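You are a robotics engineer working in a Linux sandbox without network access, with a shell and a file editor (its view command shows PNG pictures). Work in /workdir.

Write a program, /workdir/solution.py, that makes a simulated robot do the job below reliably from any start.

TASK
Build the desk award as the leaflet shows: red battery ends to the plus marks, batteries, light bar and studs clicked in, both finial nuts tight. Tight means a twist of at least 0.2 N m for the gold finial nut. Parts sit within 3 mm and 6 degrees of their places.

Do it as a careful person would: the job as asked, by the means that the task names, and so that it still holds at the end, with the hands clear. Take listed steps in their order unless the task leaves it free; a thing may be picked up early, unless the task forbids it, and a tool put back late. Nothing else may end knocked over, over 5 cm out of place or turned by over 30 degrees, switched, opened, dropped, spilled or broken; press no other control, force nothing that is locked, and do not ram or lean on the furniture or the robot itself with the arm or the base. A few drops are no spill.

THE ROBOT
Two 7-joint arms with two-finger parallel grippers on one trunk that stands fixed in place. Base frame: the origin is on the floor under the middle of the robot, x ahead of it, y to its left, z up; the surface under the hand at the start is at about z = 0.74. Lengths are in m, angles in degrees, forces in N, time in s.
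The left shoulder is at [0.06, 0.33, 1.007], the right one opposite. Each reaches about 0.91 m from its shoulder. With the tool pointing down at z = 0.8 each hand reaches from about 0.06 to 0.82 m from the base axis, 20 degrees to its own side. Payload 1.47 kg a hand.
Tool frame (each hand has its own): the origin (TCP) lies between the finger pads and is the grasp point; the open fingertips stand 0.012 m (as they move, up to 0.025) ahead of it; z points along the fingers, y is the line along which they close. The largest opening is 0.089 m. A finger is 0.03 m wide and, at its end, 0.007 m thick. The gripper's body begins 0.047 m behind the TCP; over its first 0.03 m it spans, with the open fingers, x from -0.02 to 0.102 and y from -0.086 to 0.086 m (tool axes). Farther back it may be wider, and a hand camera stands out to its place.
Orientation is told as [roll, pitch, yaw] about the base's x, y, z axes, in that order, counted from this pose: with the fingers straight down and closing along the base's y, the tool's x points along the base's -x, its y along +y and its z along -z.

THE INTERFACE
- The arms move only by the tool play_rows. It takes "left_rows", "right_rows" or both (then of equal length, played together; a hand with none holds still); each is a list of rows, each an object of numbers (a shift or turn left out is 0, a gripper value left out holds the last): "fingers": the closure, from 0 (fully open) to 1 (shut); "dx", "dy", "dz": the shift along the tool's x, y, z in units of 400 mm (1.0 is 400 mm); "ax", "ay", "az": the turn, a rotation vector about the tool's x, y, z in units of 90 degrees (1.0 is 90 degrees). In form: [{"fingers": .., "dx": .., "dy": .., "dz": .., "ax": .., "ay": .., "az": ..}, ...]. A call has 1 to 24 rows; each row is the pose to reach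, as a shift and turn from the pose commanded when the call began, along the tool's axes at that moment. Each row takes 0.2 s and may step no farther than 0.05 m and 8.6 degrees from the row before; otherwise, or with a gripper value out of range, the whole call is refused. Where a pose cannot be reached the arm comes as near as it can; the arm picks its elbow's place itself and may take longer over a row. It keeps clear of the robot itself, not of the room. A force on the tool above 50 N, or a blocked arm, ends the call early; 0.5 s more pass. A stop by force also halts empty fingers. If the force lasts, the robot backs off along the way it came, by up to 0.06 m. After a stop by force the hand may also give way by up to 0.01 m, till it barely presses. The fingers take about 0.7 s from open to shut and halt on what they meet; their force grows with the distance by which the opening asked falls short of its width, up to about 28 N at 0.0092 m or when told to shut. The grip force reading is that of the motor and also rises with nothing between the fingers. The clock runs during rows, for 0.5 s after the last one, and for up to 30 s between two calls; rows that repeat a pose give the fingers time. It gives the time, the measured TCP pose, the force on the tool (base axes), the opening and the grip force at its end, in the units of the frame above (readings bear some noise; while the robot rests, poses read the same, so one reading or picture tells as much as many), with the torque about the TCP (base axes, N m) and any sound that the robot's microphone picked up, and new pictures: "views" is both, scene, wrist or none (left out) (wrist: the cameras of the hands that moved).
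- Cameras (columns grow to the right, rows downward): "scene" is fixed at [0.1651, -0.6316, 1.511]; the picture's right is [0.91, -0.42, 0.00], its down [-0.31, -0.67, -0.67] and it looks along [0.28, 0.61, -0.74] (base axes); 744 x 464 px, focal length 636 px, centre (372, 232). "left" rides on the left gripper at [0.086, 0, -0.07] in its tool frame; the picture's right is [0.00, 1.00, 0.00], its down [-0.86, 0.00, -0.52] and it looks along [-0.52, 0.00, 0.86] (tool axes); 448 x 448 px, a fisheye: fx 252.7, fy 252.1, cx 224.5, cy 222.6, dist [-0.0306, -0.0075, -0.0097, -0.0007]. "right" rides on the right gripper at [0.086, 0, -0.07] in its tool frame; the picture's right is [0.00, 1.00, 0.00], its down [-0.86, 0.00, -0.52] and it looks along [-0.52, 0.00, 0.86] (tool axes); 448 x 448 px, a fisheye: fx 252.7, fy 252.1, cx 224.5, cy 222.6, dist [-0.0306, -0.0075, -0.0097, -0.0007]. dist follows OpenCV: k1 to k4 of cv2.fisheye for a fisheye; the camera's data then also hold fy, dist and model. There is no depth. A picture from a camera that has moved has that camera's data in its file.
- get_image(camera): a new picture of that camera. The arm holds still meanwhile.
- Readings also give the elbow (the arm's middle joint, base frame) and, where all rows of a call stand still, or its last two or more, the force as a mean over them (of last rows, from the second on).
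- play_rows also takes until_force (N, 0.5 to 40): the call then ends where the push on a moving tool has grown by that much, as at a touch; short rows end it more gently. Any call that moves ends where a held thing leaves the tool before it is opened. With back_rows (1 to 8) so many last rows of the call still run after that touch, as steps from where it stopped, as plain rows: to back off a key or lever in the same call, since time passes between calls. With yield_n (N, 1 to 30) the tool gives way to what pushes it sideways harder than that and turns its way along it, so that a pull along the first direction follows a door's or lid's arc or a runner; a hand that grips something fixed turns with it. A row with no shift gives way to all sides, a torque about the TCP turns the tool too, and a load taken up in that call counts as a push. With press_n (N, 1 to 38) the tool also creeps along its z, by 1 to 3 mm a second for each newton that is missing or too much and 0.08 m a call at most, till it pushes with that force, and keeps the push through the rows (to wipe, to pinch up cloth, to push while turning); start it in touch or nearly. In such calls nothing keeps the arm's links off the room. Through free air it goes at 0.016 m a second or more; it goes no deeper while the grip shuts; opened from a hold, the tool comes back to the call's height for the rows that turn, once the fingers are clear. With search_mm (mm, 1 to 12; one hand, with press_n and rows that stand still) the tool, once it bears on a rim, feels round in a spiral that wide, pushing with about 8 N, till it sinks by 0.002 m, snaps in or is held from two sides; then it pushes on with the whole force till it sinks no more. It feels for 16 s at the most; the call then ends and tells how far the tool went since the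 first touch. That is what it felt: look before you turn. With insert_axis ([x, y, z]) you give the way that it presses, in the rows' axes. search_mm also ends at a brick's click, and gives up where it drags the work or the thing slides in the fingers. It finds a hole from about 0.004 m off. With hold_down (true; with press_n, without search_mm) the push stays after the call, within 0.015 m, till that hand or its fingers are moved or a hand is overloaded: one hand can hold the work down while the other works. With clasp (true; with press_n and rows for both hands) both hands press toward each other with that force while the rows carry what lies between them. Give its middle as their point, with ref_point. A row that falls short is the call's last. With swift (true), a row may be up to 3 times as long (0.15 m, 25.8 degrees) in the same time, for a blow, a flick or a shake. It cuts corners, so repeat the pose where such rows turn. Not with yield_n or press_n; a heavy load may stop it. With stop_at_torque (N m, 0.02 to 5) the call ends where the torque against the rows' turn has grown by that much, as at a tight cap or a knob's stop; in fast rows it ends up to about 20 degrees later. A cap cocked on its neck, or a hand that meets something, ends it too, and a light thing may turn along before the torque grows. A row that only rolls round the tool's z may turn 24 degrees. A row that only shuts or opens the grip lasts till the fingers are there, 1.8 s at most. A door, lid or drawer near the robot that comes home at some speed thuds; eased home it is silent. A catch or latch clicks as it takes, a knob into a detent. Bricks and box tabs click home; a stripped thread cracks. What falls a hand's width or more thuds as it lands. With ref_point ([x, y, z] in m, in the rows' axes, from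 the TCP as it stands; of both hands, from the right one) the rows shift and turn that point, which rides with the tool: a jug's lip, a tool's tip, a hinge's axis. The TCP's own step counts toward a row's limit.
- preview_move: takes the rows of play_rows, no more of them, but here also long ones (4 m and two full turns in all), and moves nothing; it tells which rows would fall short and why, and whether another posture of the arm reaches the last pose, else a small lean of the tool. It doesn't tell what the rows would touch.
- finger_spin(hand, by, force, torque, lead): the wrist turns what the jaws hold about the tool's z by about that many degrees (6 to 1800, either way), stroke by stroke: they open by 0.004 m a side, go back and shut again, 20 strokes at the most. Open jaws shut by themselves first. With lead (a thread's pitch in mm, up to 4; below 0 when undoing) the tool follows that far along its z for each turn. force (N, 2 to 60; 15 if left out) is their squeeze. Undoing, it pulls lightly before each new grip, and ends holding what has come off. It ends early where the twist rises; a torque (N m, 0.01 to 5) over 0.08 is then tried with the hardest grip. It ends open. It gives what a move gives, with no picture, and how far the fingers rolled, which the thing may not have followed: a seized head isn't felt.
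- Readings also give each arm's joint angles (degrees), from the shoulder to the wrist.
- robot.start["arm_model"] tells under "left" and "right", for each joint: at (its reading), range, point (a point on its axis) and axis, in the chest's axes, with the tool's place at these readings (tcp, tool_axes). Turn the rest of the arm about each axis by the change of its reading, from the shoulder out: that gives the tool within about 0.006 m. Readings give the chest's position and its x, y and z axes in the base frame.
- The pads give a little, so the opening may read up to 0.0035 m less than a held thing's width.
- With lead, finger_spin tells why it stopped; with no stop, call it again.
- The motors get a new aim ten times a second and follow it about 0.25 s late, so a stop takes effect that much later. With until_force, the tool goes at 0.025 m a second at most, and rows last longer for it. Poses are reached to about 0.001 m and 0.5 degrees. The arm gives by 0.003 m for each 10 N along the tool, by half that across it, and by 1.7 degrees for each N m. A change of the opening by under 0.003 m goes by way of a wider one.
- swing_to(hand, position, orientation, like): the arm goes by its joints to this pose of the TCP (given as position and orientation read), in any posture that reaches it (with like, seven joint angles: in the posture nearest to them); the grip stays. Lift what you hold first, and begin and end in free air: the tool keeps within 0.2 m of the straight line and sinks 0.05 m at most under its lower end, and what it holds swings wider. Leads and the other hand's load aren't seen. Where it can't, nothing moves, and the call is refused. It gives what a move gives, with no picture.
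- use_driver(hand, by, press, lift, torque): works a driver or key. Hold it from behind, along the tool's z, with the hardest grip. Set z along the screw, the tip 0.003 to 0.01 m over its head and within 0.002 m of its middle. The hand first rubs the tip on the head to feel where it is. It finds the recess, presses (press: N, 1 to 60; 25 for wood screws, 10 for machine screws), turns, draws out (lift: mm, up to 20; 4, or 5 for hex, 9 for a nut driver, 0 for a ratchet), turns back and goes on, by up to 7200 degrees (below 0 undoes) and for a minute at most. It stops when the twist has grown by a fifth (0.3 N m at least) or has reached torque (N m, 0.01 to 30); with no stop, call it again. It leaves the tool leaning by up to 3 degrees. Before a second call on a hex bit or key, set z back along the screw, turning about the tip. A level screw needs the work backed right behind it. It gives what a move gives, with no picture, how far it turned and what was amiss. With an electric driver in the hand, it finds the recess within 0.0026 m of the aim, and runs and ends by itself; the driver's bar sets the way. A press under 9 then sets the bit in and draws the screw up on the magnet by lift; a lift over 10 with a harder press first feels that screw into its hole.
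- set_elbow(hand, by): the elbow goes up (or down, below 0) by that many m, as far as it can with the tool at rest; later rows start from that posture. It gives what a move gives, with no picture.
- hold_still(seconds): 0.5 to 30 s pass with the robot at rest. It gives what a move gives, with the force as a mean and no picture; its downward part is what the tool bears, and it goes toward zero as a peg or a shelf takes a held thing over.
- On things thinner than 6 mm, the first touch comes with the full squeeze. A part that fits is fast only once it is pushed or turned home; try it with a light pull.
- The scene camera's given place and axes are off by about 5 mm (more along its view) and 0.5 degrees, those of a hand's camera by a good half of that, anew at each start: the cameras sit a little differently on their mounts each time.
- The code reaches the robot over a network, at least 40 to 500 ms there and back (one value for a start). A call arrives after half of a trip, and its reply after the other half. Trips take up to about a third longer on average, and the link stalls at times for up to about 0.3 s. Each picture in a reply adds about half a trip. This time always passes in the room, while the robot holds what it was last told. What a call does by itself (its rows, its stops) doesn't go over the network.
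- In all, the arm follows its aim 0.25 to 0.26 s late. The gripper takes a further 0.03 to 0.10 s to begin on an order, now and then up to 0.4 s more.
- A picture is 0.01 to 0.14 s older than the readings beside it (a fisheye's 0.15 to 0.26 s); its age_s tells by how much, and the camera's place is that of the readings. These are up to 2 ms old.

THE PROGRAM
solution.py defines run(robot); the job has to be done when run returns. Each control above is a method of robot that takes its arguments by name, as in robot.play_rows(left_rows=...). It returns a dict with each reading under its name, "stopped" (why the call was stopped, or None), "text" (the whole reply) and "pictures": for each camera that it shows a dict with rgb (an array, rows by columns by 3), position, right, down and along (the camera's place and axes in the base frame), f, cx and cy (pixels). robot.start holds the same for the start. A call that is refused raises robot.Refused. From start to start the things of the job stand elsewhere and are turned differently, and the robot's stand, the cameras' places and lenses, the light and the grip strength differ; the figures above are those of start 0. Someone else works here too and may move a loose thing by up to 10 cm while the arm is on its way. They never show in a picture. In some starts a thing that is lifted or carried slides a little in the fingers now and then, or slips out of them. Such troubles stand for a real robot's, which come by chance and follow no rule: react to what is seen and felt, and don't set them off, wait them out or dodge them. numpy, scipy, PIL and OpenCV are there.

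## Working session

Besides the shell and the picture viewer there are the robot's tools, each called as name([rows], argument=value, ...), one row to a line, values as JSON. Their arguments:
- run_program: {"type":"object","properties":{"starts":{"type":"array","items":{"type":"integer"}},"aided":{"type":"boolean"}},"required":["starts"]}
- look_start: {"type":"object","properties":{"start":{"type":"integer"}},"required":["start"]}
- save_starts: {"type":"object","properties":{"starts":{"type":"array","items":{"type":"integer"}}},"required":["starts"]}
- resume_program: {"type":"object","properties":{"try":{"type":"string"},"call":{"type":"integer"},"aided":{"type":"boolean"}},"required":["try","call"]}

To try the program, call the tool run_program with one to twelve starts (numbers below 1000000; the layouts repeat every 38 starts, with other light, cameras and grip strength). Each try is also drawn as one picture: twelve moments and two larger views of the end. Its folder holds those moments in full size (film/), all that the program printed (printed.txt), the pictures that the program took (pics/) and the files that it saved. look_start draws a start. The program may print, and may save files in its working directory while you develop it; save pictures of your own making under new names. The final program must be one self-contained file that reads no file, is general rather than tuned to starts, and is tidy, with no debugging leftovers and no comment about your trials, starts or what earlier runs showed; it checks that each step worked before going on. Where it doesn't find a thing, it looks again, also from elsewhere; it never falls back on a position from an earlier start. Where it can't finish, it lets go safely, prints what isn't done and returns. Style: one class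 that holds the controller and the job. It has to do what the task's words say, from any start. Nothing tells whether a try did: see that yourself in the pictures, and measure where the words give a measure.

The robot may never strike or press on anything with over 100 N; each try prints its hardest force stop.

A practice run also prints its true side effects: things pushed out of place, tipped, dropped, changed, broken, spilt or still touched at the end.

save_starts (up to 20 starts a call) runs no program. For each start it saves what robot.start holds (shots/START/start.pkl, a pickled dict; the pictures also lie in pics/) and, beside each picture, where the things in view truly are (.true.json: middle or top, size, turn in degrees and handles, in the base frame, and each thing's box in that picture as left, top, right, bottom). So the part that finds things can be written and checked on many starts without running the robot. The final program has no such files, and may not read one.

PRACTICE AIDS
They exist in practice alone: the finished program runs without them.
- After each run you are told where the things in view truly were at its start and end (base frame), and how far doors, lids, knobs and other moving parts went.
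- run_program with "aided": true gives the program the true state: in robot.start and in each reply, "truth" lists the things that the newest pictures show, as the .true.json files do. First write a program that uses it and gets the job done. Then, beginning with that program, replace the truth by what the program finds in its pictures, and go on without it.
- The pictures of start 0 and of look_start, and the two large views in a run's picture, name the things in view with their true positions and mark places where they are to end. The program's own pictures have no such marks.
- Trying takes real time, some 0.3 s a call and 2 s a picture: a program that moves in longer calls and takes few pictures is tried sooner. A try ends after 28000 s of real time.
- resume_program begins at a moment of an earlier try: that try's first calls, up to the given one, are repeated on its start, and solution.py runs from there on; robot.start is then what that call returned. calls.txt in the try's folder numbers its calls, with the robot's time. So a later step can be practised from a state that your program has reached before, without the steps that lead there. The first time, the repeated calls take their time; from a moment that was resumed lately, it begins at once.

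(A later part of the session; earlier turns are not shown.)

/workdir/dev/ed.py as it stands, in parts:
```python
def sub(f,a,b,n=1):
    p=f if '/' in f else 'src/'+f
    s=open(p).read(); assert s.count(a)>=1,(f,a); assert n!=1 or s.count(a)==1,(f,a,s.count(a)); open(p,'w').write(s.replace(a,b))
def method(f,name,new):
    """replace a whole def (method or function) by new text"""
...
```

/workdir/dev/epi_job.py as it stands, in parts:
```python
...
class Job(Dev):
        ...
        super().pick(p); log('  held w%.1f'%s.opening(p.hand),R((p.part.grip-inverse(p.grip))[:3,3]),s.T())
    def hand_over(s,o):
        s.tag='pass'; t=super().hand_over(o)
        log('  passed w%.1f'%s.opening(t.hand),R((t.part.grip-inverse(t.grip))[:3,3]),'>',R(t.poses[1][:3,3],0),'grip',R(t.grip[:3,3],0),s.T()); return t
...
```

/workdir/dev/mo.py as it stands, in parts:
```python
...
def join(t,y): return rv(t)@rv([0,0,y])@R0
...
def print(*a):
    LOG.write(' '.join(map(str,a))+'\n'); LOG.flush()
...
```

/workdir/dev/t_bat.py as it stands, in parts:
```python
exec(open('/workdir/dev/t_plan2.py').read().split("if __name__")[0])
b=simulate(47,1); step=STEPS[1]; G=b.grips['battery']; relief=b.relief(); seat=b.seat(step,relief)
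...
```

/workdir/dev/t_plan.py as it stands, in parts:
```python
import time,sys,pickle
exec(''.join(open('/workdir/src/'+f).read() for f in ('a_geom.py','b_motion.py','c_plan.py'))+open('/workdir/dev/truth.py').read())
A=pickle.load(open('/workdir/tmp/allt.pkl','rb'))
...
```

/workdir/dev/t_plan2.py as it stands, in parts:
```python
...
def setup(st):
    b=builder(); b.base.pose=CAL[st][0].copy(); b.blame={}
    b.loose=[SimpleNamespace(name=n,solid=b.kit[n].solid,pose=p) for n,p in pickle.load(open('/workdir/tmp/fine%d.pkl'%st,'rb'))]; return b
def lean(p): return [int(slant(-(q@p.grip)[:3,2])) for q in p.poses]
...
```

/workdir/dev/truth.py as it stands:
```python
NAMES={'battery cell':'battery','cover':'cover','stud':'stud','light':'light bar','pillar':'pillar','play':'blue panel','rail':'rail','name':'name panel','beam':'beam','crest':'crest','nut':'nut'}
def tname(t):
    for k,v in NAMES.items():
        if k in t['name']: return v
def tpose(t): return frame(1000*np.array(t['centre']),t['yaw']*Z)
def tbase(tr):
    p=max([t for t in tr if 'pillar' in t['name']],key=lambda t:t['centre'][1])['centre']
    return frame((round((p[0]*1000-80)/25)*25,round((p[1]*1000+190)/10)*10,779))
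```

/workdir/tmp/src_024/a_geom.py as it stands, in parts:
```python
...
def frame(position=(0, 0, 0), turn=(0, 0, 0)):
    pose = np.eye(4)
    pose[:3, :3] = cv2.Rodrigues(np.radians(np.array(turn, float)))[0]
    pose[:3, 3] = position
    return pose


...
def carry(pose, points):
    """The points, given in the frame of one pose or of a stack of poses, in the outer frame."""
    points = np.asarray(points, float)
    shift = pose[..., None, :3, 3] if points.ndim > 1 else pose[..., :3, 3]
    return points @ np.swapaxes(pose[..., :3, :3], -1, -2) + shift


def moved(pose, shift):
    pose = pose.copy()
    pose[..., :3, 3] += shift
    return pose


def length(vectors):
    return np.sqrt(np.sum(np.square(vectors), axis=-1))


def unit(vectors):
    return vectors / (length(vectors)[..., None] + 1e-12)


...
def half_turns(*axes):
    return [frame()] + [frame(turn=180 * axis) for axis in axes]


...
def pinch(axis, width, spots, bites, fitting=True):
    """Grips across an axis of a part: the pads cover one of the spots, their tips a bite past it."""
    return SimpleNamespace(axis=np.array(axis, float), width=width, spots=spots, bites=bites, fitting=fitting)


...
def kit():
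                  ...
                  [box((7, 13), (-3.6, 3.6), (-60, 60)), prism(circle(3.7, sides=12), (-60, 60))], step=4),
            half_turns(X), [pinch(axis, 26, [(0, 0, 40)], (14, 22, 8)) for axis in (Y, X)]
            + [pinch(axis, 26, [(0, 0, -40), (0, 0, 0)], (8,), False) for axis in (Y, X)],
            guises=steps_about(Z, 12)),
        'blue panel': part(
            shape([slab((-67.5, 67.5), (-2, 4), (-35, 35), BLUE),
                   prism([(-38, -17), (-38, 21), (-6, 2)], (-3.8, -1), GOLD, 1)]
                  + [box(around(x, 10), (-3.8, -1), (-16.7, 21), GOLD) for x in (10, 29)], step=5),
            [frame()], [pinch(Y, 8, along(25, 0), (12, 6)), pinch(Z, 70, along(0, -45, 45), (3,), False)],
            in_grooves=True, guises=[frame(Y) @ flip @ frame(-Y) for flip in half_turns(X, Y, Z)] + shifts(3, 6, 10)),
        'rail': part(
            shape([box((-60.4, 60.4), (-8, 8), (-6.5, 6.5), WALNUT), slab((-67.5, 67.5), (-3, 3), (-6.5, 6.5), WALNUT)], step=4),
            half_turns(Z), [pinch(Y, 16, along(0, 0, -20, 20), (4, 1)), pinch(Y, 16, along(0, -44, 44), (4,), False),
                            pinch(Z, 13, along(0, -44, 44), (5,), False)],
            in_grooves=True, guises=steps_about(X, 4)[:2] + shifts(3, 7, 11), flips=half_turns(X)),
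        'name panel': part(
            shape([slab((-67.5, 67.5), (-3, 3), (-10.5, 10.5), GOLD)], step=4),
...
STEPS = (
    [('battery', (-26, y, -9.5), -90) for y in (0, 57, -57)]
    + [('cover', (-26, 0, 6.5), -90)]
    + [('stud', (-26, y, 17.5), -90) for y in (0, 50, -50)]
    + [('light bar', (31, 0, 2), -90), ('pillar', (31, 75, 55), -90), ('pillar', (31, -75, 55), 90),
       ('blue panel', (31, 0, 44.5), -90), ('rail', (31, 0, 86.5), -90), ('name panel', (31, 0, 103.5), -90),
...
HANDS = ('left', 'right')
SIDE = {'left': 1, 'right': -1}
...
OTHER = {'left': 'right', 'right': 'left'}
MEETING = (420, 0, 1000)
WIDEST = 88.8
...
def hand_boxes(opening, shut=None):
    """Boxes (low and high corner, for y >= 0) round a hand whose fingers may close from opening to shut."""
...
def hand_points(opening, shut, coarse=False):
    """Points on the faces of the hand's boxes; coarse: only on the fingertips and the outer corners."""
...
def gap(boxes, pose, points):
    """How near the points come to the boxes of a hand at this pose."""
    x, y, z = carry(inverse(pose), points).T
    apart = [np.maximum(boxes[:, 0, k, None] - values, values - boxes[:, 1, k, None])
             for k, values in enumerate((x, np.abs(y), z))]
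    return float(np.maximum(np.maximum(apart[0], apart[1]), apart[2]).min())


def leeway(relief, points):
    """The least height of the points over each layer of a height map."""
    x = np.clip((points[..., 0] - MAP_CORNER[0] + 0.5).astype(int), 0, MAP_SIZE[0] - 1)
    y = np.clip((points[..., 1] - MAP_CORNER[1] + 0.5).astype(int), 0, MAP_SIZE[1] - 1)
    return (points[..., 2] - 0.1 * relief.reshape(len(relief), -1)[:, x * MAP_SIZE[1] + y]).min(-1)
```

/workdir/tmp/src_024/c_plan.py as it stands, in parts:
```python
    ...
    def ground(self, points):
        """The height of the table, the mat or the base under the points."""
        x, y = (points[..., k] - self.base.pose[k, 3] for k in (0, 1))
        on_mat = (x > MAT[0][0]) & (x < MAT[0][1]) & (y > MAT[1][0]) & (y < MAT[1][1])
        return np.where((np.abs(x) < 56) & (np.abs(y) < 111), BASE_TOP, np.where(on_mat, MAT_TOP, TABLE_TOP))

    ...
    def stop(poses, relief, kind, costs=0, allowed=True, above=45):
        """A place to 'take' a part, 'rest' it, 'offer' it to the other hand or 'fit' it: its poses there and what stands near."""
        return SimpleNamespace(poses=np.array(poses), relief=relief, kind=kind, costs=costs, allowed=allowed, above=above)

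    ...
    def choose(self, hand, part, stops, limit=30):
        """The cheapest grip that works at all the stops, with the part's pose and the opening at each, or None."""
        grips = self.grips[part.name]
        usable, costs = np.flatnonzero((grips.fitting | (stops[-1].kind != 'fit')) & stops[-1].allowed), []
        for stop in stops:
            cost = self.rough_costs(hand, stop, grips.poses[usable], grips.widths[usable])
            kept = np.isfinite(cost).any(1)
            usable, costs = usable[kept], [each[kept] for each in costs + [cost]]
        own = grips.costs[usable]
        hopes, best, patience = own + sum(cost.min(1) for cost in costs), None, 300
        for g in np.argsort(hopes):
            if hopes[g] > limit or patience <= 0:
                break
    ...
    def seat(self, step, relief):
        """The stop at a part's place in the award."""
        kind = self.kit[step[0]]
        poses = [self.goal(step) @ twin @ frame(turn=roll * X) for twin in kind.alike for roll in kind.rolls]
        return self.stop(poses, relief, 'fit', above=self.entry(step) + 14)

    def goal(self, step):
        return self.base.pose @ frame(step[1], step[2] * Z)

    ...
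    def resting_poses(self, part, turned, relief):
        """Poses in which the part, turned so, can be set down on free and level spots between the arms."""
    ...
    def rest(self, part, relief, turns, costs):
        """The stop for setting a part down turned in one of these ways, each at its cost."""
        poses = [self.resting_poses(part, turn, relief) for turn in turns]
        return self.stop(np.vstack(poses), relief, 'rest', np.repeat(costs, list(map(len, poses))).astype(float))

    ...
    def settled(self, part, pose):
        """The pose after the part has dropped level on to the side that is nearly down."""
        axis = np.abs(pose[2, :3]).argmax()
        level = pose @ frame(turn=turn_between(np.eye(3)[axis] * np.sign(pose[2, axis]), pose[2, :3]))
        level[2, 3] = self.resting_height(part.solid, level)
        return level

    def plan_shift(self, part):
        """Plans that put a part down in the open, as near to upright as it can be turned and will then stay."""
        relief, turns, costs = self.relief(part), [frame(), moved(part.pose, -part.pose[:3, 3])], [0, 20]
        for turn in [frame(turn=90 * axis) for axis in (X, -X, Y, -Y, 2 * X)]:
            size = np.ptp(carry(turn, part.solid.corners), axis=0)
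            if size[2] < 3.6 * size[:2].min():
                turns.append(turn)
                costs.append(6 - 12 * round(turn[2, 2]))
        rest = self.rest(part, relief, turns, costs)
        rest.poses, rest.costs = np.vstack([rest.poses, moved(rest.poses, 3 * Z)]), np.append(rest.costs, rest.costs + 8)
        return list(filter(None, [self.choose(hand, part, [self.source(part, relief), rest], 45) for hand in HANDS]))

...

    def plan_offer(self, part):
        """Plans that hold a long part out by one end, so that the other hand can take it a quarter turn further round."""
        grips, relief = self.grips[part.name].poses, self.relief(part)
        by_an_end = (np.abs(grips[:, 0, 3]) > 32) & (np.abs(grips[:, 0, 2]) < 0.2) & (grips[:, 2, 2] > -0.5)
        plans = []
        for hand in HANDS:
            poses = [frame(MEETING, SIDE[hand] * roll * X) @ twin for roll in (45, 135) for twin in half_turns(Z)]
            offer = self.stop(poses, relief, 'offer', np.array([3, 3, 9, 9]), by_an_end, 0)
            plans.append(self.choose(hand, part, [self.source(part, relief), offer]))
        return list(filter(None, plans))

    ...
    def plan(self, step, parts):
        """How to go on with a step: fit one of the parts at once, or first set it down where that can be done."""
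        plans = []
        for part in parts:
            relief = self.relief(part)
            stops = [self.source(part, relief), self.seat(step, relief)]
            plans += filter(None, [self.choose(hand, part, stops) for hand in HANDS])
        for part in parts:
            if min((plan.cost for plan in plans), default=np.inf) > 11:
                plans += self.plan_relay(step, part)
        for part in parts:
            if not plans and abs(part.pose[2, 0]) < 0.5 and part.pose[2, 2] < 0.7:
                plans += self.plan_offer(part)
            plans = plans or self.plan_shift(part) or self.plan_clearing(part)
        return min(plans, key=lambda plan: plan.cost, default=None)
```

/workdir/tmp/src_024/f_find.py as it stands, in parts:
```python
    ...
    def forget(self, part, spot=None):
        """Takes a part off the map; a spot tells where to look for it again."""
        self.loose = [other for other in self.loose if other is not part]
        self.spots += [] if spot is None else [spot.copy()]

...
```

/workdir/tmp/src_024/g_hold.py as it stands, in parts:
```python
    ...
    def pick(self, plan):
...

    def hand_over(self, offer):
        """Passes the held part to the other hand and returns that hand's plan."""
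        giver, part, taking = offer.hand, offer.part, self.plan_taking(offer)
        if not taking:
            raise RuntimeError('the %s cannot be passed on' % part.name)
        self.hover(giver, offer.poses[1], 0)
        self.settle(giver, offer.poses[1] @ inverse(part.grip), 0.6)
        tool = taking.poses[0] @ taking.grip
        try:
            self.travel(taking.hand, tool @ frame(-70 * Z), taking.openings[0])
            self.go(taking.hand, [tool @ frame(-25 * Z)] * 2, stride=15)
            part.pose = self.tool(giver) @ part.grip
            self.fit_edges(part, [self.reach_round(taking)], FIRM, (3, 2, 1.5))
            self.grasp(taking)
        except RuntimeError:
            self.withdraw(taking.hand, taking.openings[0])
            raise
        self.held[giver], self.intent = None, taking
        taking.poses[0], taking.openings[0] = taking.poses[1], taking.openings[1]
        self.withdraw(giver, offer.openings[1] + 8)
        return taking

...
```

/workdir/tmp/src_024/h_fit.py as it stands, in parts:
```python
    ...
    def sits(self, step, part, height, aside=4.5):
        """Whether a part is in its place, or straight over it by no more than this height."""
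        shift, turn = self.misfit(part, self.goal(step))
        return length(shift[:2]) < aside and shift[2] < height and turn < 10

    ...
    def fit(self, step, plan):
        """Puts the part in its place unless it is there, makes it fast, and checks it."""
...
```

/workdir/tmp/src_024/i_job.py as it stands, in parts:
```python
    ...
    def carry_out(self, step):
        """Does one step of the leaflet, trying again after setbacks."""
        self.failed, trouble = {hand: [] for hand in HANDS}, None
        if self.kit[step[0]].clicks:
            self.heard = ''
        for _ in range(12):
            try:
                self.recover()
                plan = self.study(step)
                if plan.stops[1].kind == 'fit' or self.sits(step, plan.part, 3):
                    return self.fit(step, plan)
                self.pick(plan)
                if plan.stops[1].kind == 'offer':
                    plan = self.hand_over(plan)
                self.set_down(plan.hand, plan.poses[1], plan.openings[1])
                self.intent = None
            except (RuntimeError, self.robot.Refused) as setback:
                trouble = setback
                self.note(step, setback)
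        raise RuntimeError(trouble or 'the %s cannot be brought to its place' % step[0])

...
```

```bash
cd /workdir && cat src/b_motion.py src/h_fit.py
```

```text
class AwardBuilder:
    """Finds the parts, plans the grips and builds the award; a setback is raised as RuntimeError."""

    def __init__(self, robot):
        self.robot = robot
        self.state = robot.start
        self.kit = kit()
        self.base = SimpleNamespace(name='base', solid=award_base(), pose=None)
        self.tray, self.leaflet = tray(), leaflet()
        self.loose, self.placed, self.spots = [], [], []
        self.held = dict.fromkeys(HANDS)
        self.mount = {hand: np.zeros(6) for hand in HANDS}
        self.cast = dict.fromkeys(HANDS)
        self.random = np.random.default_rng(0)
        self.grips = {name: self.list_grips(kind) for name, kind in self.kit.items()}
        self.heard = ''
        self.failed = {hand: [] for hand in HANDS}
        self.intent = None

    # ------------------------------------------------------------ moving

    def call(self, control, **arguments):
        reply = getattr(self.robot, control)(**arguments)
        if 'left_position' in reply:
            self.state = reply
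        self.heard += ' %s' % reply.get('heard', '')
        return reply

    def tool(self, hand):
        pose = frame(1000 * np.array(self.state[hand + '_position']))
        turn = Rotation.from_euler('xyz', self.state[hand + '_orientation'], degrees=True)
        pose[:3, :3] = turn.as_matrix() * (-1, 1, -1)
        return pose

    def opening(self, hand):
        return float(np.clip(1000 * self.state[hand + '_grip_width'], 0, WIDEST))

    def play(self, hand, poses, opening=None, stride=45, **options):
        """Takes the tool through the poses along straight lines and returns the last reply."""
        poses, views = list(poses), options.pop('views', None)
        while poses:
            here = last = self.tool(hand)
            rows = []
            while poses and len(rows) < 24:
                shift, turn = poses[0][:3, 3] - last[:3, 3], turn_of(inverse(last) @ poses[0])
                count = math.ceil(max(length(shift) / stride, length(turn) / 8, 1) - 1e-6)
                last = poses.pop(0) if count == 1 else moved(last @ frame(turn=turn / count), shift / count)
                step = inverse(here) @ last
                values = [*step[:3, 3] / 400, *turn_of(step) / 90]
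                rows.append(dict(zip(('dx', 'dy', 'dz', 'ax', 'ay', 'az'), map(float, values))))
                if opening is not None:
                    rows[-1]['fingers'] = float(np.clip(1 - opening / WIDEST, 0, 1))
            if views and not poses:
                options['views'] = views
            reply = self.call('play_rows', **{hand + '_rows': rows}, **options)
            headway = inverse(here) @ self.tool(hand)
            if reply['stopped'] or poses and length(headway[:3, 3]) + length(turn_of(headway)) < 1:
                break
        return reply

    def go(self, hand, poses, opening=None, **options):
        """Plays a move through free air and makes sure that it has arrived."""
        reply = self.play(hand, poses, opening, **options)
        if reply['stopped']:
            raise RuntimeError(reply['stopped'])
        miss = inverse(self.tool(hand)) @ poses[-1]
        if length(miss[:3, 3]) > 15 or length(turn_of(miss)) > 5:
            self.failed[hand].append(poses[-1])
            raise RuntimeError('the %s arm falls short' % hand)
        return reply

    def settle(self, hand, target, within=0.35):
        for _ in range(4):
            miss = inverse(self.tool(hand)) @ target
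            if np.abs(miss[:3, 3]).max() < within and np.abs(turn_of(miss)).max() < within:
                break
            self.go(hand, [target] * 3, stride=15)

    def twist(self, hand):
        """The heading of the camera, counted from straight away from the shoulder, as the wrist is wound."""
        tool = self.tool(hand)
        joint = SIDE[hand] * self.state[hand + '_joint angles'][6]
        return joint + wrap(heading_and_lean(tool)[0] - bearing(tool[:3, 3] - SHOULDER[hand]) - joint)

    def arc(self, hand, target):
        """Poses from here to the target that go round the shoulder and never wind the wrist past its stop."""
        ends = []
        for pose in (self.tool(hand), target):
            heading, lean = heading_and_lean(pose)
            out = pose[:3, 3] - SHOULDER[hand]
            ends.append(np.array([length(out[:2]), bearing(out), out[2], wrap(heading - bearing(out)), *lean]))
        ends[0][3] = self.twist(hand)
        change = ends[1] - ends[0]
        distance = math.hypot(change[0], math.radians(change[1]) * max(ends[0][0], ends[1][0]))
        count = math.ceil(max(distance / 40, (abs(change[1] + change[3]) + length(change[4:])) / 7.5, 1))
        return [tool_pose(SHOULDER[hand] + carry(frame(turn=around_z * Z), (radius, 0, z)), around_z + twist, lean)
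                for radius, around_z, z, twist, *lean in np.linspace(*ends, count + 1)]

    def outline(self, hand, opening=None):
        """Points on the hand and on what it holds, in the tool's frame."""
        now, load = round(self.opening(hand)), self.held[hand]
        then = now if opening is None else round(opening)
        points = hand_points(max(now, then), min(now, then))
        return np.vstack([points, carry(load.grip, load.solid.cloud)]) if load else points

    def travel(self, hand, target, opening=None, **options):
        """Goes to the target over whatever stands in the way, rising and sinking upright at the ends."""
        relief, points, way = self.relief()[-1:], self.outline(hand, opening), self.arc(hand, target)
        needed = np.array([pose[2, 3] - min(0, leeway(relief, carry(pose, points))[0]) for pose in way])
        apart = np.abs(np.subtract.outer(range(len(way)), range(len(way))))
        heights = (needed - 22 * np.maximum(apart - (len(way) > 3), 0)).max(1)
        over = [moved(pose, (height - pose[2, 3]) * Z) for pose, height in zip(way, heights)]
        if abs(self.state[hand + '_joint angles'][2]) > 22:
            self.go(hand, [over[0]] * 2)
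            self.call('set_elbow', hand=hand, by=0.3)
        elif heights[0] > way[0][2, 3] + 1:
            over.insert(0, over[0])
        if heights[-1] > target[2, 3] + 1:
            drop = heights[-1] - target[2, 3]
            over += [moved(target, rest * Z) for rest in np.linspace(drop, 0, math.ceil(drop / 25) + 1)]
        return self.go(hand, over[1:] + [target] * 3, opening, **options)

    def park(self, hand):
        rest = tool_pose(REST[hand], 0)
        if length(self.tool(hand)[:3, 3] - rest[:3, 3]) > 40:
            self.travel(hand, rest)

    def unwind(self, hand):
        """Brings an arm whose shoulder has wound up back to its usual posture, high over the bench."""
        if np.abs(self.state[hand + '_joint angles'])[[0, 2]].max() > 110:
            self.play(hand, [moved(self.tool(hand), (REST[hand][2] + 30 - self.tool(hand)[2, 3]) * Z)])
            if self.tool(hand)[2, 3] > REST[hand][2] - 20:
                self.call('swing_to', hand=hand, position=(REST[hand] / 1000).tolist(), orientation=[0, 0, 180],
                          like=[-30, -35, 0, 137, 0, 77, -30])

    def use(self, hand):
        """Gets an arm ready for work and the other one out of its way."""
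        self.park(OTHER[hand])
        self.unwind(hand)


    # ------------------------------------------------------------ fitting

    def press(self, hand, force, turn=0, **options):
        """Pushes straight down with this force, turning clockwise meanwhile if asked."""
        here = self.tool(hand)
        turned = frame(here[:3, 3], -turn * Z) @ moved(here, -here[:3, 3])
        down = [float(part) for part in -here[2, :3]]
        return self.play(hand, [here] * 5 + [turned] * 2, press_n=force, insert_axis=down, **options)

    def has_clicked(self):
        return self.heard.rfind('snap') > self.heard.rfind('pop')

    def place_of(self, step, part):
        return self.twin_nearest(part, self.goal(step), part.pose)

    def misfit(self, part, pose):
        """How far a part is shifted and turned from a pose, leaving aside turns that make no difference."""
        turn = turn_of(inverse(self.twin_nearest(part, pose, part.pose)) @ part.pose) * (1 - self.kit[part.name].spins)
        return (part.pose - pose)[:3, 3], np.abs(turn).max()

    def sits(self, step, part, height, aside=4.5):
        """Whether a part is in its place, or straight over it by no more than this height."""
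        shift, turn = self.misfit(part, self.goal(step))
        return length(shift[:2]) < aside and shift[2] < height and turn < 10

    def insert(self, step, plan):
        """Lowers the held part into its place, and starts afresh from above if it does not find the way in."""
        hand, seat, kind, entry = plan.hand, plan.poses[1], self.kit[step[0]], self.entry(step)
        taken = plan.part.grip
        for _ in range(2):
            self.hover(hand, seat, entry + 14)
            doubt = max(0, (plan.part.grip - taken)[2, 3])
            lower = self.slide_in if kind.in_grooves else self.edge_in if any(kind.rolls) else self.drop_in
            if lower(hand, seat, entry, doubt):
                return
            self.play(hand, [moved(self.tool(hand), (entry + 14 - self.height_over(hand, seat)) * Z)], stride=8)
        raise RuntimeError('the %s does not go in' % step[0])

    def drop_in(self, hand, seat, entry, doubt):
        """Lowers a part, feeling round where it meets an edge; it may be held higher than it seems by the doubt."""
        load = self.held[hand]
        kind = self.kit[load.name]
        self.line_up(hand, seat, entry + np.array([11, 8, 6, 4]))
        for searches in range(4):
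            fast = kind.clicks and self.has_clicked()
            guided = searches and 'sank' in (self.press(hand, 10, search_mm=2 + searches)['stopped'] or '')
            if length((self.tool(hand) @ load.grip - seat)[:2, 3]) > 7:
                break
            self.sink(hand, seat, (0, entry))
            if kind.clicks and self.height_over(hand, seat) < 8.5:
                self.press(hand, kind.clicks)
            if fast or self.height_over(hand, seat) + (0 if searches else doubt) <= kind.slack:
                return True
            if guided and not kind.clicks and self.height_over(hand, seat) <= kind.slack + 7:
                self.gauge(hand, self.look(hand))
                if self.height_over(hand, seat) <= kind.slack or searches > 1:
                    return True
        return kind.clicks and self.has_clicked()

    def edge_in(self, hand, seat, entry, doubt):
        """Dips the lower edge of a part that is held aslant into its slot, slides it up to the slot's wall, and lowers the rest."""
        downhill = unit(seat[:3, 2] * (1, 1, 0))
        for along in (0, -1, 1, 0, -2, 2, -3, 3):
            self.line_up(hand, seat @ frame(along * X), entry + np.array([9, 7, 5, 4]))
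            self.sink(hand, seat, (0, entry), 3)
            touch = self.height_over(hand, seat)
            if touch + doubt > 2.5:
                self.play(hand, [moved(self.tool(hand), 3.5 * downhill)], stride=0.5, until_force=2.5)
                self.sink(hand, seat, force=3.5)
            height = self.height_over(hand, seat)
            if self.has_clicked() or height + doubt < 3.2 or height < min(touch - 2.2, entry - 1):
                return True
        return False

    def slide_in(self, hand, seat, entry, doubt):
        """Lowers a long part into both grooves, too lightly to turn it between the pads.

        An end that meets a pillar shows in the wrist's torque, and the next try is made further from that pillar.
        """
        mouth, offset = moved(seat, entry * Z), np.zeros(3)
        self.line_up(hand, mouth, (11, 8))
        for sidestep in (0, 0, 1.5, 0, 0, -3, 0, 0, 0):
            self.line_up(hand, mouth @ frame(offset), (6, 4.5, 3))
            self.sink(hand, seat, (0, entry), 2.5)
            if self.height_over(hand, mouth) + doubt > -5:
                self.press(hand, 3)
            if self.height_over(hand, mouth) + doubt < -5:
                self.sink(hand, seat, force=3.5)
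                if self.height_over(hand, seat) + doubt > 1.8:
                    self.press(hand, 6)
                    self.sink(hand, seat, force=3.5)
                return self.height_over(hand, seat) < 13
            force, torque = (np.dot(self.state['%s_wrist_%s' % (hand, reading)], seat[:3, 1]) for reading in ('force', 'torque'))
            offset = np.clip(offset + (1.4 * np.sign(torque), sidestep + force / 2, 0), -3, 3)
        return False

    def push_home(self, hand, part):
        """Presses on a part with shut fingertips till it, or the light bar under it, clicks; returns pictures of it."""
        top = part.pose[:3, 3] + (carry(part.pose, part.solid.corners)[:, 2].max() - part.pose[2, 3] + tip_reach(0)) * Z
        stop = self.stop([], self.relief(part), 'fit')
        tools = [tool_pose(top, heading) for heading in range(0, 360, 10)]
        tool = min(tools, key=lambda tool: self.strain(hand, tool) + self.crowding(stop, tool, 0)[0])
        self.travel(hand, moved(tool, 12 * Z), 0)
        self.settle(hand, moved(tool, 6 * Z), 0.6)
        self.play(hand, [moved(tool, -8 * Z)], stride=2.5, until_force=5)
        for force in (14, 22, 30):
            if not self.has_clicked():
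                self.press(hand, force)
        self.back_off(hand, 25)
        return self.close_views(hand, tool, 40)

    def screw(self, hand, seat):
        """Runs the held nut down its rod and tightens it."""
        self.press(hand, 4, turn=50)
        turned = 0
        while turned < 3600:
            reply = self.call('finger_spin', hand=hand, by=600, force=15, torque=TIGHT, lead=THREAD_PITCH)
            turned += abs(reply.get('fingers rolled', 600))
            if 'rose to the torque' in (reply['stopped'] or ''):
                return
            if 'nothing' in (reply['stopped'] or ''):
                break
            here = self.tool(hand)
            self.settle(hand, tool_pose((*seat[:2, 3], here[2, 3]), heading_and_lean(here)[0]))
        raise RuntimeError('the nut does not tighten')

    def fit(self, step, plan):
        """Puts the part in its place unless it is there, makes it fast, and checks it."""
        hand, part, kind, views = plan.hand, plan.part, self.kit[step[0]], plan.views
        there = self.sits(step, part, kind.slack + (1.5 if kind.clicks else 0.4))
        if not there or step[0] == 'nut':
            self.pick(plan)
            if not there:
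                self.insert(step, plan)
            if step[0] == 'nut':
                self.screw(hand, plan.poses[1])
            self.let_go(hand, max(plan.openings[1], self.opening(hand)))
            tool = self.tool(hand)
            views = [self.look(hand), self.view_of(hand, self.back_off(hand, 40, views='wrist'))]
            views.insert(0, self.side_view(hand, tool, None))
        if (kind.clicks or kind.in_grooves) and not self.has_clicked():
            self.check(step, part, views, 7)
            views = self.push_home(hand, part)
            if kind.clicks and not self.has_clicked():
                raise RuntimeError('the %s does not click in' % step[0])
        self.check(step, part, views, 3 if kind.clicks else 2.2)
        self.forget(part)
        self.placed.append(part)
        self.intent = None

    def check(self, step, part, views, height):
        """Measures a part that has been let go and makes sure that it sits in its place, or no higher than this over it."""
        place = self.place_of(step, part)
        trials = [SimpleNamespace(solid=part.solid, pose=place @ shift) for shift in [frame()] + shifts(7)]
        fits = [self.fit_edges(trial, views, (1.5, 1.5, 1.5, 2, 2, 2), (5, 4, 3, 2, 1.5), instead_of=part) for trial in trials]
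        fits[0] += 0.15
        part.pose = trials[np.argmax(fits)].pose
        if not self.shows(views[-1], part) or not self.sits(step, part, height):
            raise RuntimeError('the %s does not sit in its place' % step[0])
```

```bash
cd /workdir && for d in runs/01[6-9]_* runs/02*; do [ -f $d/log.txt ] && awk -v d=${d#runs/} '/^STEP/{st=$2} /^  plan/{pl=$5} /SETBACK.*(left the tool|slipped out)/{getline a; if(a ~ />>|base/) getline a; print d, st, pl, $5, substr(a,1,28)} /passed/{print d, st, "PASSED"}' $d/log.txt; done | cut -c1-110; cat dev/devbase.py | cut -c1-220
```

```text
016_start117 cover [270.0,380.0,761.0] 8   over [319.0,366.0,794.0] [
016_start119 light PASSED
016_start124 light PASSED
016_start125 beam [404.0,-69.0,756.0] 7   over [465.0,-66.0,913.0] [
016_start125 beam [402.0,-68.0,756.0] 8   over [486.0,-53.0,930.0] [
016_start125 crest [550.0,-399.0,781.0] 3   over [554.0,-69.0,960.0] [
016_start137 blue PASSED
016_start137 blue PASSED
016_start137 blue PASSED
016_start137 blue PASSED
016_start137 blue PASSED
016_start137 blue PASSED
016_start137 blue PASSED
016_start137 blue PASSED
016_start137 blue PASSED
016_start137 blue PASSED
016_start137 blue PASSED
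016_start137 blue PASSED
016_start137 blue PASSED
016_start142 light PASSED
020_start155 nut [301.0,-128.0,763.0] 10   over [428.0,54.0,994.0] ['
020_start159 light PASSED
020_start164 battery [482.0,-62.0,756.0] slipped   over [476.0,-104.0,805.0] 
020_start170 battery [280.0,-171.0,756.0] 1   over [281.0,-169.0,799.0] 
020_start170 light PASSED
020_start170 light PASSED
020_start171 battery [404.0,15.0,756.0] 15   over [476.0,48.0,817.0] ['
020_start171 pillar [655.0,-59.0,809.0] 7   over [641.0,100.0,988.0] [
020_start175 rail PASSED
022_start200 light PASSED
022_start202 name PASSED
022_start205 battery [393.0,-144.0,756.0] 12   over [416.0,-46.0,906.0] [
022_start208 battery [279.0,-393.0,756.0] 7   over [363.0,-327.0,820.0] 
022_start208 cover [269.0,232.0,760.0] 10   over [392.0,-20.0,895.0] [
022_start208 stud PASSED
022_start208 stud PASSED
022_start208 stud [198.0,-153.0,746.0] 16   over [227.0,-117.0,848.0] 
023_start229 crest [451.0,-399.0,781.0] 7   over [470.0,-347.0,845.0] 
023_start229 crest [450.0,-400.0,781.0] 7   over [479.0,-274.0,933.0] 
023_start230 nut [459.0,-302.0,763.0] 7   over [490.0,-264.0,851.0] 
023_start242 name [324.0,288.0,760.0] 7   over [400.0,204.0,937.0] [
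023_start242 name PASSED
023_start254 battery PASSED
023_start254 battery PASSED
024_start271 light PASSED
024_start273 cover [369.0,231.0,760.0] 10   over [489.0,17.0,898.0] ['
024_start273 light PASSED
024_start273 nut [419.0,-389.0,764.0] 10   over [536.0,-215.0,924.0] 
024_start274 blue [549.0,281.0,784.0] 7   over [546.0,176.0,964.0] [
024_start294 light PASSED
024_start299 cover [420.0,319.0,760.0] 13   over [546.0,40.0,901.0] ['
024_start299 crest [599.0,-298.0,781.0] 12   over [604.0,30.0,978.0] ['
024_start299 crest [600.0,-248.0,754.0] slipped   over [448.0,0.0,807.0] ['c
024_start300 blue [500.0,331.0,784.0] 7   over [496.0,205.0,969.0] [
024_start300 blue PASSED
024_start300 blue PASSED
024_start300 blue PASSED
024_start300 blue PASSED
024_start300 blue PASSED
024_start300 blue [578.0,312.0,753.0] 6   over [573.0,267.0,838.0] [
024_start300 blue PASSED
024_start300 blue PASSED

import os, pickle, time, traceback
exec(open('/workdir/dev/truth.py').read())
LOG=open('log.txt','w')
def log(*a):
    LOG.write(' '.join(str(np.round(x,1).tolist()) if isinstance(x,(np.ndarray,np.floating,float)) else str(x) for x in a)+'\n'); LOG.flush()
class Dev(AwardBuilder):
    def __init__(s,robot):
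        s.n=0; s.tag=''; s.nv=0; s.vf=open('views.pkl','wb'); s.truth=robot.start.get('truth')
        s.number=int(os.getcwd().split('start')[-1].split('_')[0])
        super().__init__(robot)
    def call(s,control,**k):
        s.n+=1
        r=super().call(control,**k)
        extra={a:v for a,v in r.items() if not a.startswith(('left_','right_','chest','left j','right j','stopped')) and a not in ('text','t','truth','pictures','taken','stops so far','head pan, tilt')}
        if extra or r['stopped'] and 'as was asked' not in r['stopped']: log('   >>',s.n,control,(r['stopped'] or '')[:110],str(extra)[:260])
        return r
    def view_of(s,hand,reply):
        v=super().view_of(hand,reply); v.number=s.nv; s.nv+=1
        d={k:x for k,x in v.__dict__.items() if k not in('smooth','odds','masks')}; d.update(rgb=cv2.imencode('.png',v.rgb,[cv2.IMWRITE_PNG_COMPRESSION,1])[1],tag=s.tag,call=s.n,truth=reply.get('truth'),joints=s.state[ha
        v.truth=reply.get('truth')
        pickle.dump(d,s.vf); s.vf.flush()
        return v
```

```bash
cd /workdir && ls dev/ && cat dev/ld.py | cut -c1-240 && cat dev/ed.py && cat dev/t_plan2.py | cut -c1-240; cat dev/par.sh
```

```text
cam.py
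chk.py
devbase.py
ed.py
epi_data.py
epi_elb.py
epi_job.py
epi_pop.py
exp_drift.py
exp_near.py
exp_slide.py
fit0.py
fitbase.py
ins.py
ld.py
mk.sh
mo.py
par.sh
pv.py
rep.sh
step.sh
t_bat.py
t_bo.py
t_bw.py
t_cal.py
t_cal2.py
t_case.py
t_case2.py
t_chk.py
t_close.py
t_col.py
t_dbg.py
t_dbg2.py
t_dim.py
t_face.py
t_find.py
t_fix.py
t_g.py
t_g2.py
t_geom.py
t_in.py
t_j.py
t_lb.py
t_lb2.py
t_lb3.py
t_lb4.py
t_lb5.py
t_lb6.py
t_lb7.py
t_mv.py
t_near.py
t_near2.py
t_nut.py
t_nut2.py
t_nut3.py
t_nut4.py
t_plan.py
t_plan2.py
t_plan3.py
t_plus.py
t_re.py
t_refine.py
t_shown.py
t_tr.py
t_train.py
t_why.py
t_x.py
truth.py
vw.py
vz.py
import os; os.environ['OMP_NUM_THREADS']=os.environ['OPENBLAS_NUM_THREADS']='1'
import pickle,glob,time,sys
_src=''.join(open(f).read() for f in sorted(glob.glob('/workdir/src/[a-y]_*.py')))
open('/tmp/_cat.py','w').write(_src)
exec(compile(_src,'/tmp/_cat.py','exec')); exec(open('/workdir/dev/truth.py').read())
cv2.setNumThreads(1)
ALLT=pickle.load(open('/workdir/tmp/allt.pkl','rb'))
def rundir(st,run='*'): return sorted(d for d in glob.glob(f'/workdir/runs/{run}_start{st}') if os.path.exists(d+'/views.pkl'))[-1]
def load(st,run='01[0-2]',want=None):
    if run=='01[0-2]' and st in (38,39,41): run='009'
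    f=open(rundir(st,run)+'/views.pkl','rb'); out=[]
    while True:
        try: d=pickle.load(f)
        except Exception: break
        if want and not want(d): continue
        d['rgb']=cv2.imdecode(d['rgb'],1); d['centre']=d['centre']-(0.5 if int(rundir(st,run).split('/')[-1][:3])<=12 else 0); out.append(SimpleNamespace(**d))
    return out
def sheet(ims,cols,path='/workdir/tmp/a.png'):
    ims=list(ims); ims+=[np.zeros_like(ims[0])]*(-len(ims)%cols)
    cv2.imwrite(path,np.vstack([np.hstack(ims[i:i+cols]) for i in range(0,len(ims),cols)])[...,::-1])
def label(im,t): return cv2.putText(np.ascontiguousarray(im),str(t),(3,13),0,.45,(0,255,255))
def prep(b,views):
    for v in views: v.smooth=cv2.GaussianBlur(v.rgb.astype(np.float32),(0,0),0.6); v.odds=None; v.masks={}
    for h in HANDS:
        U=[v for v in views if v.hand==h and v.tag=='survey'][:4]
        if U: b.cast[h]=mat_tint(U)
    b.aim(views); return views
_B=None
def builder():
    global _B
    if _B is None: _B=AwardBuilder(SimpleNamespace(start={}))
    _B.loose,_B.placed=[],[]; _B.mount={h:np.zeros(6) for h in HANDS}; return _B
def crop(v,centre,half,zoom,things=(),others=(),b=None,gain=1.):
    c=np.clip(project(v,centre),half,447-half).round().astype(int)-half
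    im=cv2.resize(np.clip(v.rgb[c[1]:c[1]+2*half,c[0]:c[0]+2*half]*gain,0,255).astype(np.uint8),None,fx=zoom,fy=zoom,interpolation=cv2.INTER_CUBIC)
    for t in things:
        s=visible_edges(v,t,[o for o in others if o is not t])
        for p in (project(v,carry(t.pose,t.solid.edge[s]))-c+.5)*zoom-.5: cv2.circle(im,tuple((p*4).round().astype(int)),4,(255,0,255),-1,shift=2)
    return im
CAL=pickle.load(open('/workdir/tmp/cal.pkl','rb')) if os.path.exists('/workdir/tmp/cal.pkl') else {}
def world(st,want=None):
    """builder with calibrated mounts and true things (index = allt index, light bar last), and the views"""
    b=builder(); V=load(st,want=want); b.base.pose,b.mount=CAL[st][0].copy(),dict(CAL[st][1]); prep(b,V)
    tr=list(ALLT[st%38]); lb=[t for v in V for t in v.truth or [] if 'light bar' in t['name']]
    for t in tr+lb[:1]:
        n=tname(t); p=SimpleNamespace(name=n,solid=b.kit[n].solid,pose=tpose(t),t=t); b.loose.append(p)
        if t['tilt']>80: p.pose=p.pose@frame(turn=90*X)
    return b,V
def closeup(V,i,p):
    return [v for v in V if v.tag=='close %d'%i]
PAL=np.array([(0,255,0),(255,0,0),(0,80,255),(255,220,0),(255,0,255),(150,70,20),(0,255,255),(0,0,0),(0,0,0)],float)
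def oddsim(o):
    return (np.einsum('cyx,ck->yxk',o.clip(0)/100.,PAL)+50*(o[:7]==0).all(0)[...,None]).clip(0,255).astype(np.uint8)
def pickles(path):
    f=open(path,'rb'); out=[]
    while True:
        try: out.append(pickle.load(f))
        except Exception: return out
_RUN={}
def moment(run,st,n):
    """builder in the state it had at view n of a job run, and that view"""
    d='/workdir/runs/%03d_start%d'%(run,st)
    if d not in _RUN: _RUN.clear(); _RUN[d]=pickles(d+'/views.pkl'),pickles(d+'/world.pkl')
    V,W=_RUN[d]; w=W[n]; b=builder(); last=W[-1]
    b.mount,b.cast,b.base.pose=dict(w['mount'] if w['base'] is not None else last['mount']),last['cast'],last['base'].copy() if w['base'] is None else w['base'].copy()
    mk=lambda n,p,**k:SimpleNamespace(name=n,solid=b.kit[n].solid,pose=p,**k)
    b.loose=[mk(*x) for x in w['loose']]; b.placed=[mk(*x,step=s) for x,s in zip(w['placed'],STEPS)]; b.spots=[]; b.blame={}
    v=getview(b,n)
    b.held={h:x and mk(x[0],v.tool@x[1],grip=x[1],width=x[2]) for h,x in w['held'].items()}
    return b,v
def getview(b,n):
    d=dict(list(_RUN.values())[0][0][n]); d['rgb']=cv2.imdecode(d['rgb'],1); v=SimpleNamespace(**d)
    v.smooth=cv2.GaussianBlur(v.rgb.astype(np.float32),(0,0),0.6); v.odds=None; v.masks={}; b.aim([v]); return v
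def oddsview(b,v):
    w=SimpleNamespace(**v.__dict__); w.rgb=oddsim(colour_odds(v,b.cast[v.hand]).reshape(9,448,448)); return w
def sub(f,a,b,n=1):
    p=f if '/' in f else 'src/'+f
    s=open(p).read(); assert s.count(a)>=1,(f,a); assert n!=1 or s.count(a)==1,(f,a,s.count(a)); open(p,'w').write(s.replace(a,b))
def method(f,name,new):
    """replace a whole def (method or function) by new text"""
    import re
    p=f if '/' in f else 'src/'+f
    s=open(p).read(); m=re.search(r'^( *)(@staticmethod\n *)?def %s\('%name,s,re.M); assert m,(f,name)
    ind=len(m.group(1)); rest=s[m.end():]
    e=re.search(r'\n\n+(?= {0,%d}\S)'%ind,rest)
    end=m.end()+e.start()+1 if e else len(s)
    open(p,'w').write(s[:m.start()]+new.lstrip('\n').rstrip()+'\n'+s[end:] if new.strip() else s[:m.start()]+s[end:].lstrip('\n'))
exec(open('/workdir/dev/ld.py').read())
def setup(st):
    b=builder(); b.base.pose=CAL[st][0].copy(); b.blame={}
    b.loose=[SimpleNamespace(name=n,solid=b.kit[n].solid,pose=p) for n,p in pickle.load(open('/workdir/tmp/fine%d.pkl'%st,'rb'))]; return b
def lean(p): return [int(slant(-(q@p.grip)[:3,2])) for q in p.poses]
def simulate(st,until=None):
    b=setup(st); out=['%d L%d'%(st,st%38)]; t0=time.time()
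    for k,step in enumerate(STEPS):
        if k==until: return b
        parts=[p for p in b.loose if p.name==step[0]]
        for _ in range(3):
            p=b.plan(step,parts)
            if not p: out.append('NONE %d %s %s'%(k,step[0],[(q.pose[:3,3].round().astype(int).tolist(),int(slant(q.pose[:3,2]))) for q in parts])); part=parts[0]; break
            part=p.part; kind=p.stops[1].kind
            if kind!='fit' or p.cost>11: out.append('%s %s %s %.0f%s'%(kind,step[0],p.hand[0],p.cost,lean(p)))
            if kind=='fit': break
            if kind=='offer':
                b.forget(part); p=b.plan_taking(p); b.loose.append(part); out.append('take %s'%(p and '%.0f%s'%(p.cost,lean(p))))
                if not p: break
            part.pose=b.settled(part,p.poses[1])
        b.forget(part); part.pose=b.goal(step); b.placed.append(part)
    if until is None: print(' | '.join(out).replace(', ',','),'%.0fs'%(time.time()-t0),flush=True)
if __name__=='__main__':
    for st in eval(sys.argv[1]): simulate(st)
#!/bin/bash
# par.sh script a b : runs starts a..b-1 on two processes
timeout 560 python $1 "range($2,$3,2)" $4 > /workdir/tmp/o1.txt 2>&1 &
timeout 560 python $1 "range($2+1,$3,2)" $4 > /workdir/tmp/o2.txt 2>&1; wait
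cat /workdir/tmp/o1.txt /workdir/tmp/o2.txt | cut -c1-420
```

```bash
cd /workdir && cat > tmp/e1.py <<'EOF'
exec(open('dev/ed.py').read())
method('c_plan.py','plan_offer','''
    def plan_offer(self, step, part):
        """Plans that hold a part out by one end, so that the other hand can take it a quarter turn further round."""
        grips, relief, plans = self.grips[part.name].poses, self.relief(part), []
        source, outward = self.source(part, relief), length(np.cross(grips[:, :3, 3], grips[:, :3, 2]))
        for hand, roll, twin in itertools.product(HANDS, (45, 135), half_turns(Z)):
            pose = frame(MEETING, SIDE[hand] * roll * X) @ twin
            from_its_side = grips[:, :3, 2] @ (unit(-SIDE[hand] * Y - Z) @ pose[:3, :3]) > 0.97
            for least in (40, 30):
                plan = self.choose(hand, part, [source, self.stop([pose], relief, 'offer', roll / 15, from_its_side & (outward > least), 0)])
                taking = plan and self.plan_taking(step, plan)
                if taking:
                    plan.cost += taking.cost + 10 * (taking.stops[-1].kind != 'fit')
                    plans.append(plan)
                    break
        return plans
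''')
method('c_plan.py','plan_taking','''
    def plan_taking(self, step, offer):
        """A plan for the other hand to take an offered part and set it down, if possible with a grip that can also fit it."""
        part, pose, taker = offer.part, offer.poses[1], OTHER[offer.hand]
        grips, relief = self.grips[part.name], self.relief(part)
        giver = carry(offer.grip, hand_points(round(offer.width), round(offer.width)))
        turned = frame(turn=-45 * SIDE[offer.hand] * X) @ moved(pose, -pose[:3, 3])
        free = grips.poses[:, :3, 2] @ turned[2, :3] < -0.995
        free[free] = [gap(hand_boxes(min(width + 18, WIDEST), width), grip, giver) > 19
                      for grip, width in zip(grips.poses[free], grips.widths[free])]
        stops = [self.stop([pose], relief, 'take', allowed=free, above=0), self.stop(self.resting_poses(part, turned, relief), relief, 'rest')]
        return self.choose(taker, part, stops + [self.seat(step, relief)], 20) or self.choose(taker, part, stops)
''')
sub('c_plan.py','''            if not plans and abs(part.pose[2, 0]) < 0.5 and part.pose[2, 2] < 0.7:
                plans += self.plan_offer(part)
''','''            if min((plan.cost for plan in plans), default=np.inf) > 20 and part.pose[2, 2] < 0.7:
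                plans += self.plan_offer(step, part)
''')
sub('c_plan.py','''        usable, costs = np.flatnonzero((grips.fitting | (stops[-1].kind != 'fit')) & stops[-1].allowed), []
''','''        usable, costs = np.flatnonzero((grips.fitting | (stops[-1].kind != 'fit')) * math.prod(stop.allowed for stop in stops)), []
''')
sub('c_plan.py','''        rest.poses, rest.costs = np.vstack([rest.poses, moved(rest.poses, 3 * Z)])''','''        rest.costs += self.random.uniform(0, 2, len(rest.costs)) + 8 * (length((rest.poses - part.pose)[:, :3, 3]) < 50)
        rest.poses, rest.costs = np.vstack([rest.poses, moved(rest.poses, 3 * Z)])''')
sub('a_geom.py',"[pinch(Y, 8, along(25, 0), (12, 6)),","[pinch(Y, 8, along(25, 0, -20, 20), (12, 6)),")
sub('g_hold.py','''    def hand_over(self, offer):''','''    def hand_over(self, step, offer):''')
sub('g_hold.py','''self.plan_taking(offer)''','''self.plan_taking(step, offer)''')
sub('g_hold.py','''        self.held[giver], self.intent = None, taking
        taking.poses[0], taking.openings[0] = taking.poses[1], taking.openings[1]
''','''        self.held[giver], self.intent, taking.views = None, taking, []
        taking.stops, taking.poses, taking.openings = ([each[1], each[-1]] for each in (taking.stops, taking.poses, taking.openings))
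''')
sub('h_fit.py','''            self.pick(plan)
            if not there:''','''            if not self.held[hand]:
                self.pick(plan)
            if not there:''')
sub('i_job.py','''                if plan.stops[1].kind == 'fit' or self.sits(step, plan.part, 3):
                    return self.fit(step, plan)
                self.pick(plan)
                if plan.stops[1].kind == 'offer':
                    plan = self.hand_over(plan)
''','''                if plan.stops[1].kind == 'fit' or self.sits(step, plan.part, 3):
                    return self.fit(step, plan)
                self.pick(plan)
                if plan.stops[1].kind == 'offer':
                    plan = self.hand_over(step, plan)
                if plan.stops[1].kind == 'fit':
                    return self.fit(step, plan)
''')
sub('dev/epi_job.py',"def hand_over(s,o):\n        s.tag='pass'; t=super().hand_over(o)","def hand_over(s,st,o):\n        s.tag='pass'; t=super().hand_over(st,o)")
sub('dev/t_plan2.py',"p=b.plan_taking(p)","p=b.plan_taking(step,p)")
EOF
python tmp/e1.py && cat > dev/t_tumble.py <<'EOF'
# offline: a part lies on any face at a random place between its source and the base; loop the planner with ideal execution
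import sys; ARG=sys.argv[1:]; sys.argv=sys.argv[:1]; __name__='x'
exec(open('/workdir/dev/t_plan2.py').read())
FACES={'up':frame(),'down':frame(turn=180*X),'y+':frame(turn=90*X),'y-':frame(turn=-90*X),'x+':frame(turn=90*Y),'x-':frame(turn=-90*Y)}
CASES={3:['down'],4:['down','y+'],7:['down','y+'],8:['y+','x+','x-'],10:['y+','y-'],11:['down','y+'],12:['y+','y-','down'],13:['down','y+'],14:['y+'],15:['y+']}
def trial(st,k,face,rng):
    b=setup(st); step=STEPS[k]
    for j in range(k):
        q=[p for p in b.loose if p.name==STEPS[j][0]][0]; b.forget(q); q.pose=b.goal(STEPS[j]); b.placed.append(q)
    part=[p for p in b.loose if p.name==step[0]][0]; src=part.pose[:3,3].copy(); rel=b.relief(part)
    for _ in range(500):
        u=rng.uniform(0,1.1); xy=src*(1-u)+u*b.base.pose[:3,3]+rng.normal(0,50,3)
        pose=frame(xy,rng.uniform(0,360)*Z)@FACES[face]; g=b.ground(carry(pose,part.solid.corners))
        if g.min()!=g.max() or g.max()>770: continue
        pose[2,3]+=g.max()-carry(pose,part.solid.corners)[:,2].min()
        if leeway(rel[:1],carry(pose,part.solid.cloud))[0]>-1.5: break
    part.pose=pose; out=['%d %s %s %s'%(st,step[0],face,(pose[:2,3]-b.base.pose[:2,3]).round().astype(int).tolist())]; t0=time.time(); ok=False
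    for _ in range(6):
        p=b.plan(step,[part])
        if not p: out.append('NONE'); break
        q=p.part; kind=p.stops[1].kind; out.append('%s%s %s %.0f%s'%(kind,'' if q is part else ':'+q.name,p.hand[0],p.cost,lean(p)))
        if kind=='offer':
            p=b.plan_taking(step,p); kind=p.stops[-1].kind; out.append('>%s'%kind)
        if kind=='fit': ok=True; break
        q.pose=b.settled(q,p.poses[1])
    print('OK ' if ok else 'BAD',' | '.join(out).replace(', ',','),'%.0fs'%(time.time()-t0),flush=True)
for st in eval(ARG[0]):
    rng=np.random.default_rng(st)
    for k in eval(ARG[1]):
        for face in CASES[k]: trial(st,k,face,rng)
EOF
dev/par.sh dev/t_tumble.py 38 50 "[10,14]" | cut -c1-170
```

```text
BAD 38 blue panel y+ [178,215] | NONE 1s
OK  38 blue panel y- [183,253] | offer l 12[0,45] | >fit 0s
OK  38 crest y+ [-18,-247] | rest r 7[0,0] | offer l 12[0,45] | >fit 2s
BAD 40 blue panel y+ [118,179] | NONE 0s
OK  40 blue panel y- [-135,200] | offer l 10[0,45] | >fit 1s
OK  40 crest y+ [23,-158] | offer r 14[0,45] | >fit 1s
OK  42 blue panel y+ [0,56] | offer l 11[0,45] | >fit 1s
BAD 42 blue panel y- [185,158] | NONE 1s
OK  42 crest y+ [74,-254] | offer r 14[0,45] | >fit 1s
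BAD 44 blue panel y+ [168,124] | NONE 1s
OK  44 blue panel y- [214,269] | offer l 11[0,45] | >fit 0s
OK  44 crest y+ [34,-282] | rest r 7[0,0] | offer l 11[0,45] | >fit 1s
BAD 46 blue panel y+ [223,213] | NONE 0s
OK  46 blue panel y- [-83,230] | offer l 10[0,45] | >fit 1s
OK  46 crest y+ [71,-255] | rest r 7[0,0] | offer r 11[0,45] | >fit 2s
BAD 48 blue panel y+ [171,119] | NONE 0s
OK  48 blue panel y- [-30,-7] | offer l 9[0,45] | >fit 0s
OK  48 crest y+ [-53,-330] | offer r 11[0,45] | >fit 0s
BAD 39 blue panel y+ [180,265] | NONE 0s
OK  39 blue panel y- [180,164] | offer l 9[0,45] | >fit 0s
OK  39 crest y+ [-3,-183] | rest r 8[0,0] | offer r 11[0,45] | >fit 1s
BAD 41 blue panel y+ [177,172] | NONE 0s
OK  41 blue panel y- [68,154] | offer l 11[0,45] | >fit 0s
OK  41 crest y+ [37,-229] | rest r 6[0,0] | offer r 11[0,45] | >fit 2s
BAD 43 blue panel y+ [179,192] | NONE 0s
OK  43 blue panel y- [-124,175] | offer r 17[0,45] | >fit 0s
OK  43 crest y+ [78,-175] | offer r 22[15,45] | >fit 1s
BAD 45 blue panel y+ [147,144] | NONE 0s
OK  45 blue panel y- [199,176] | rest:name panel l 0[0,0] | offer l 9[0,45] | >fit 1s
OK  45 crest y+ [68,-288] | offer r 12[0,45] | >fit 1s
BAD 47 blue panel y+ [215,128] | NONE 0s
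OK  47 blue panel y- [21,132] | offer l 15[7,45] | >fit 0s
OK  47 crest y+ [-2,-294] | offer r 15[0,45] | >fit 0s
BAD 49 blue panel y+ [154,188] | NONE 0s
OK  49 blue panel y- [-100,219] | offer r 11[0,45] | >fit 0s
OK  49 crest y+ [-18,-221] | rest r 7[0,0] | offer r 11[0,45] | >fit 1s
```

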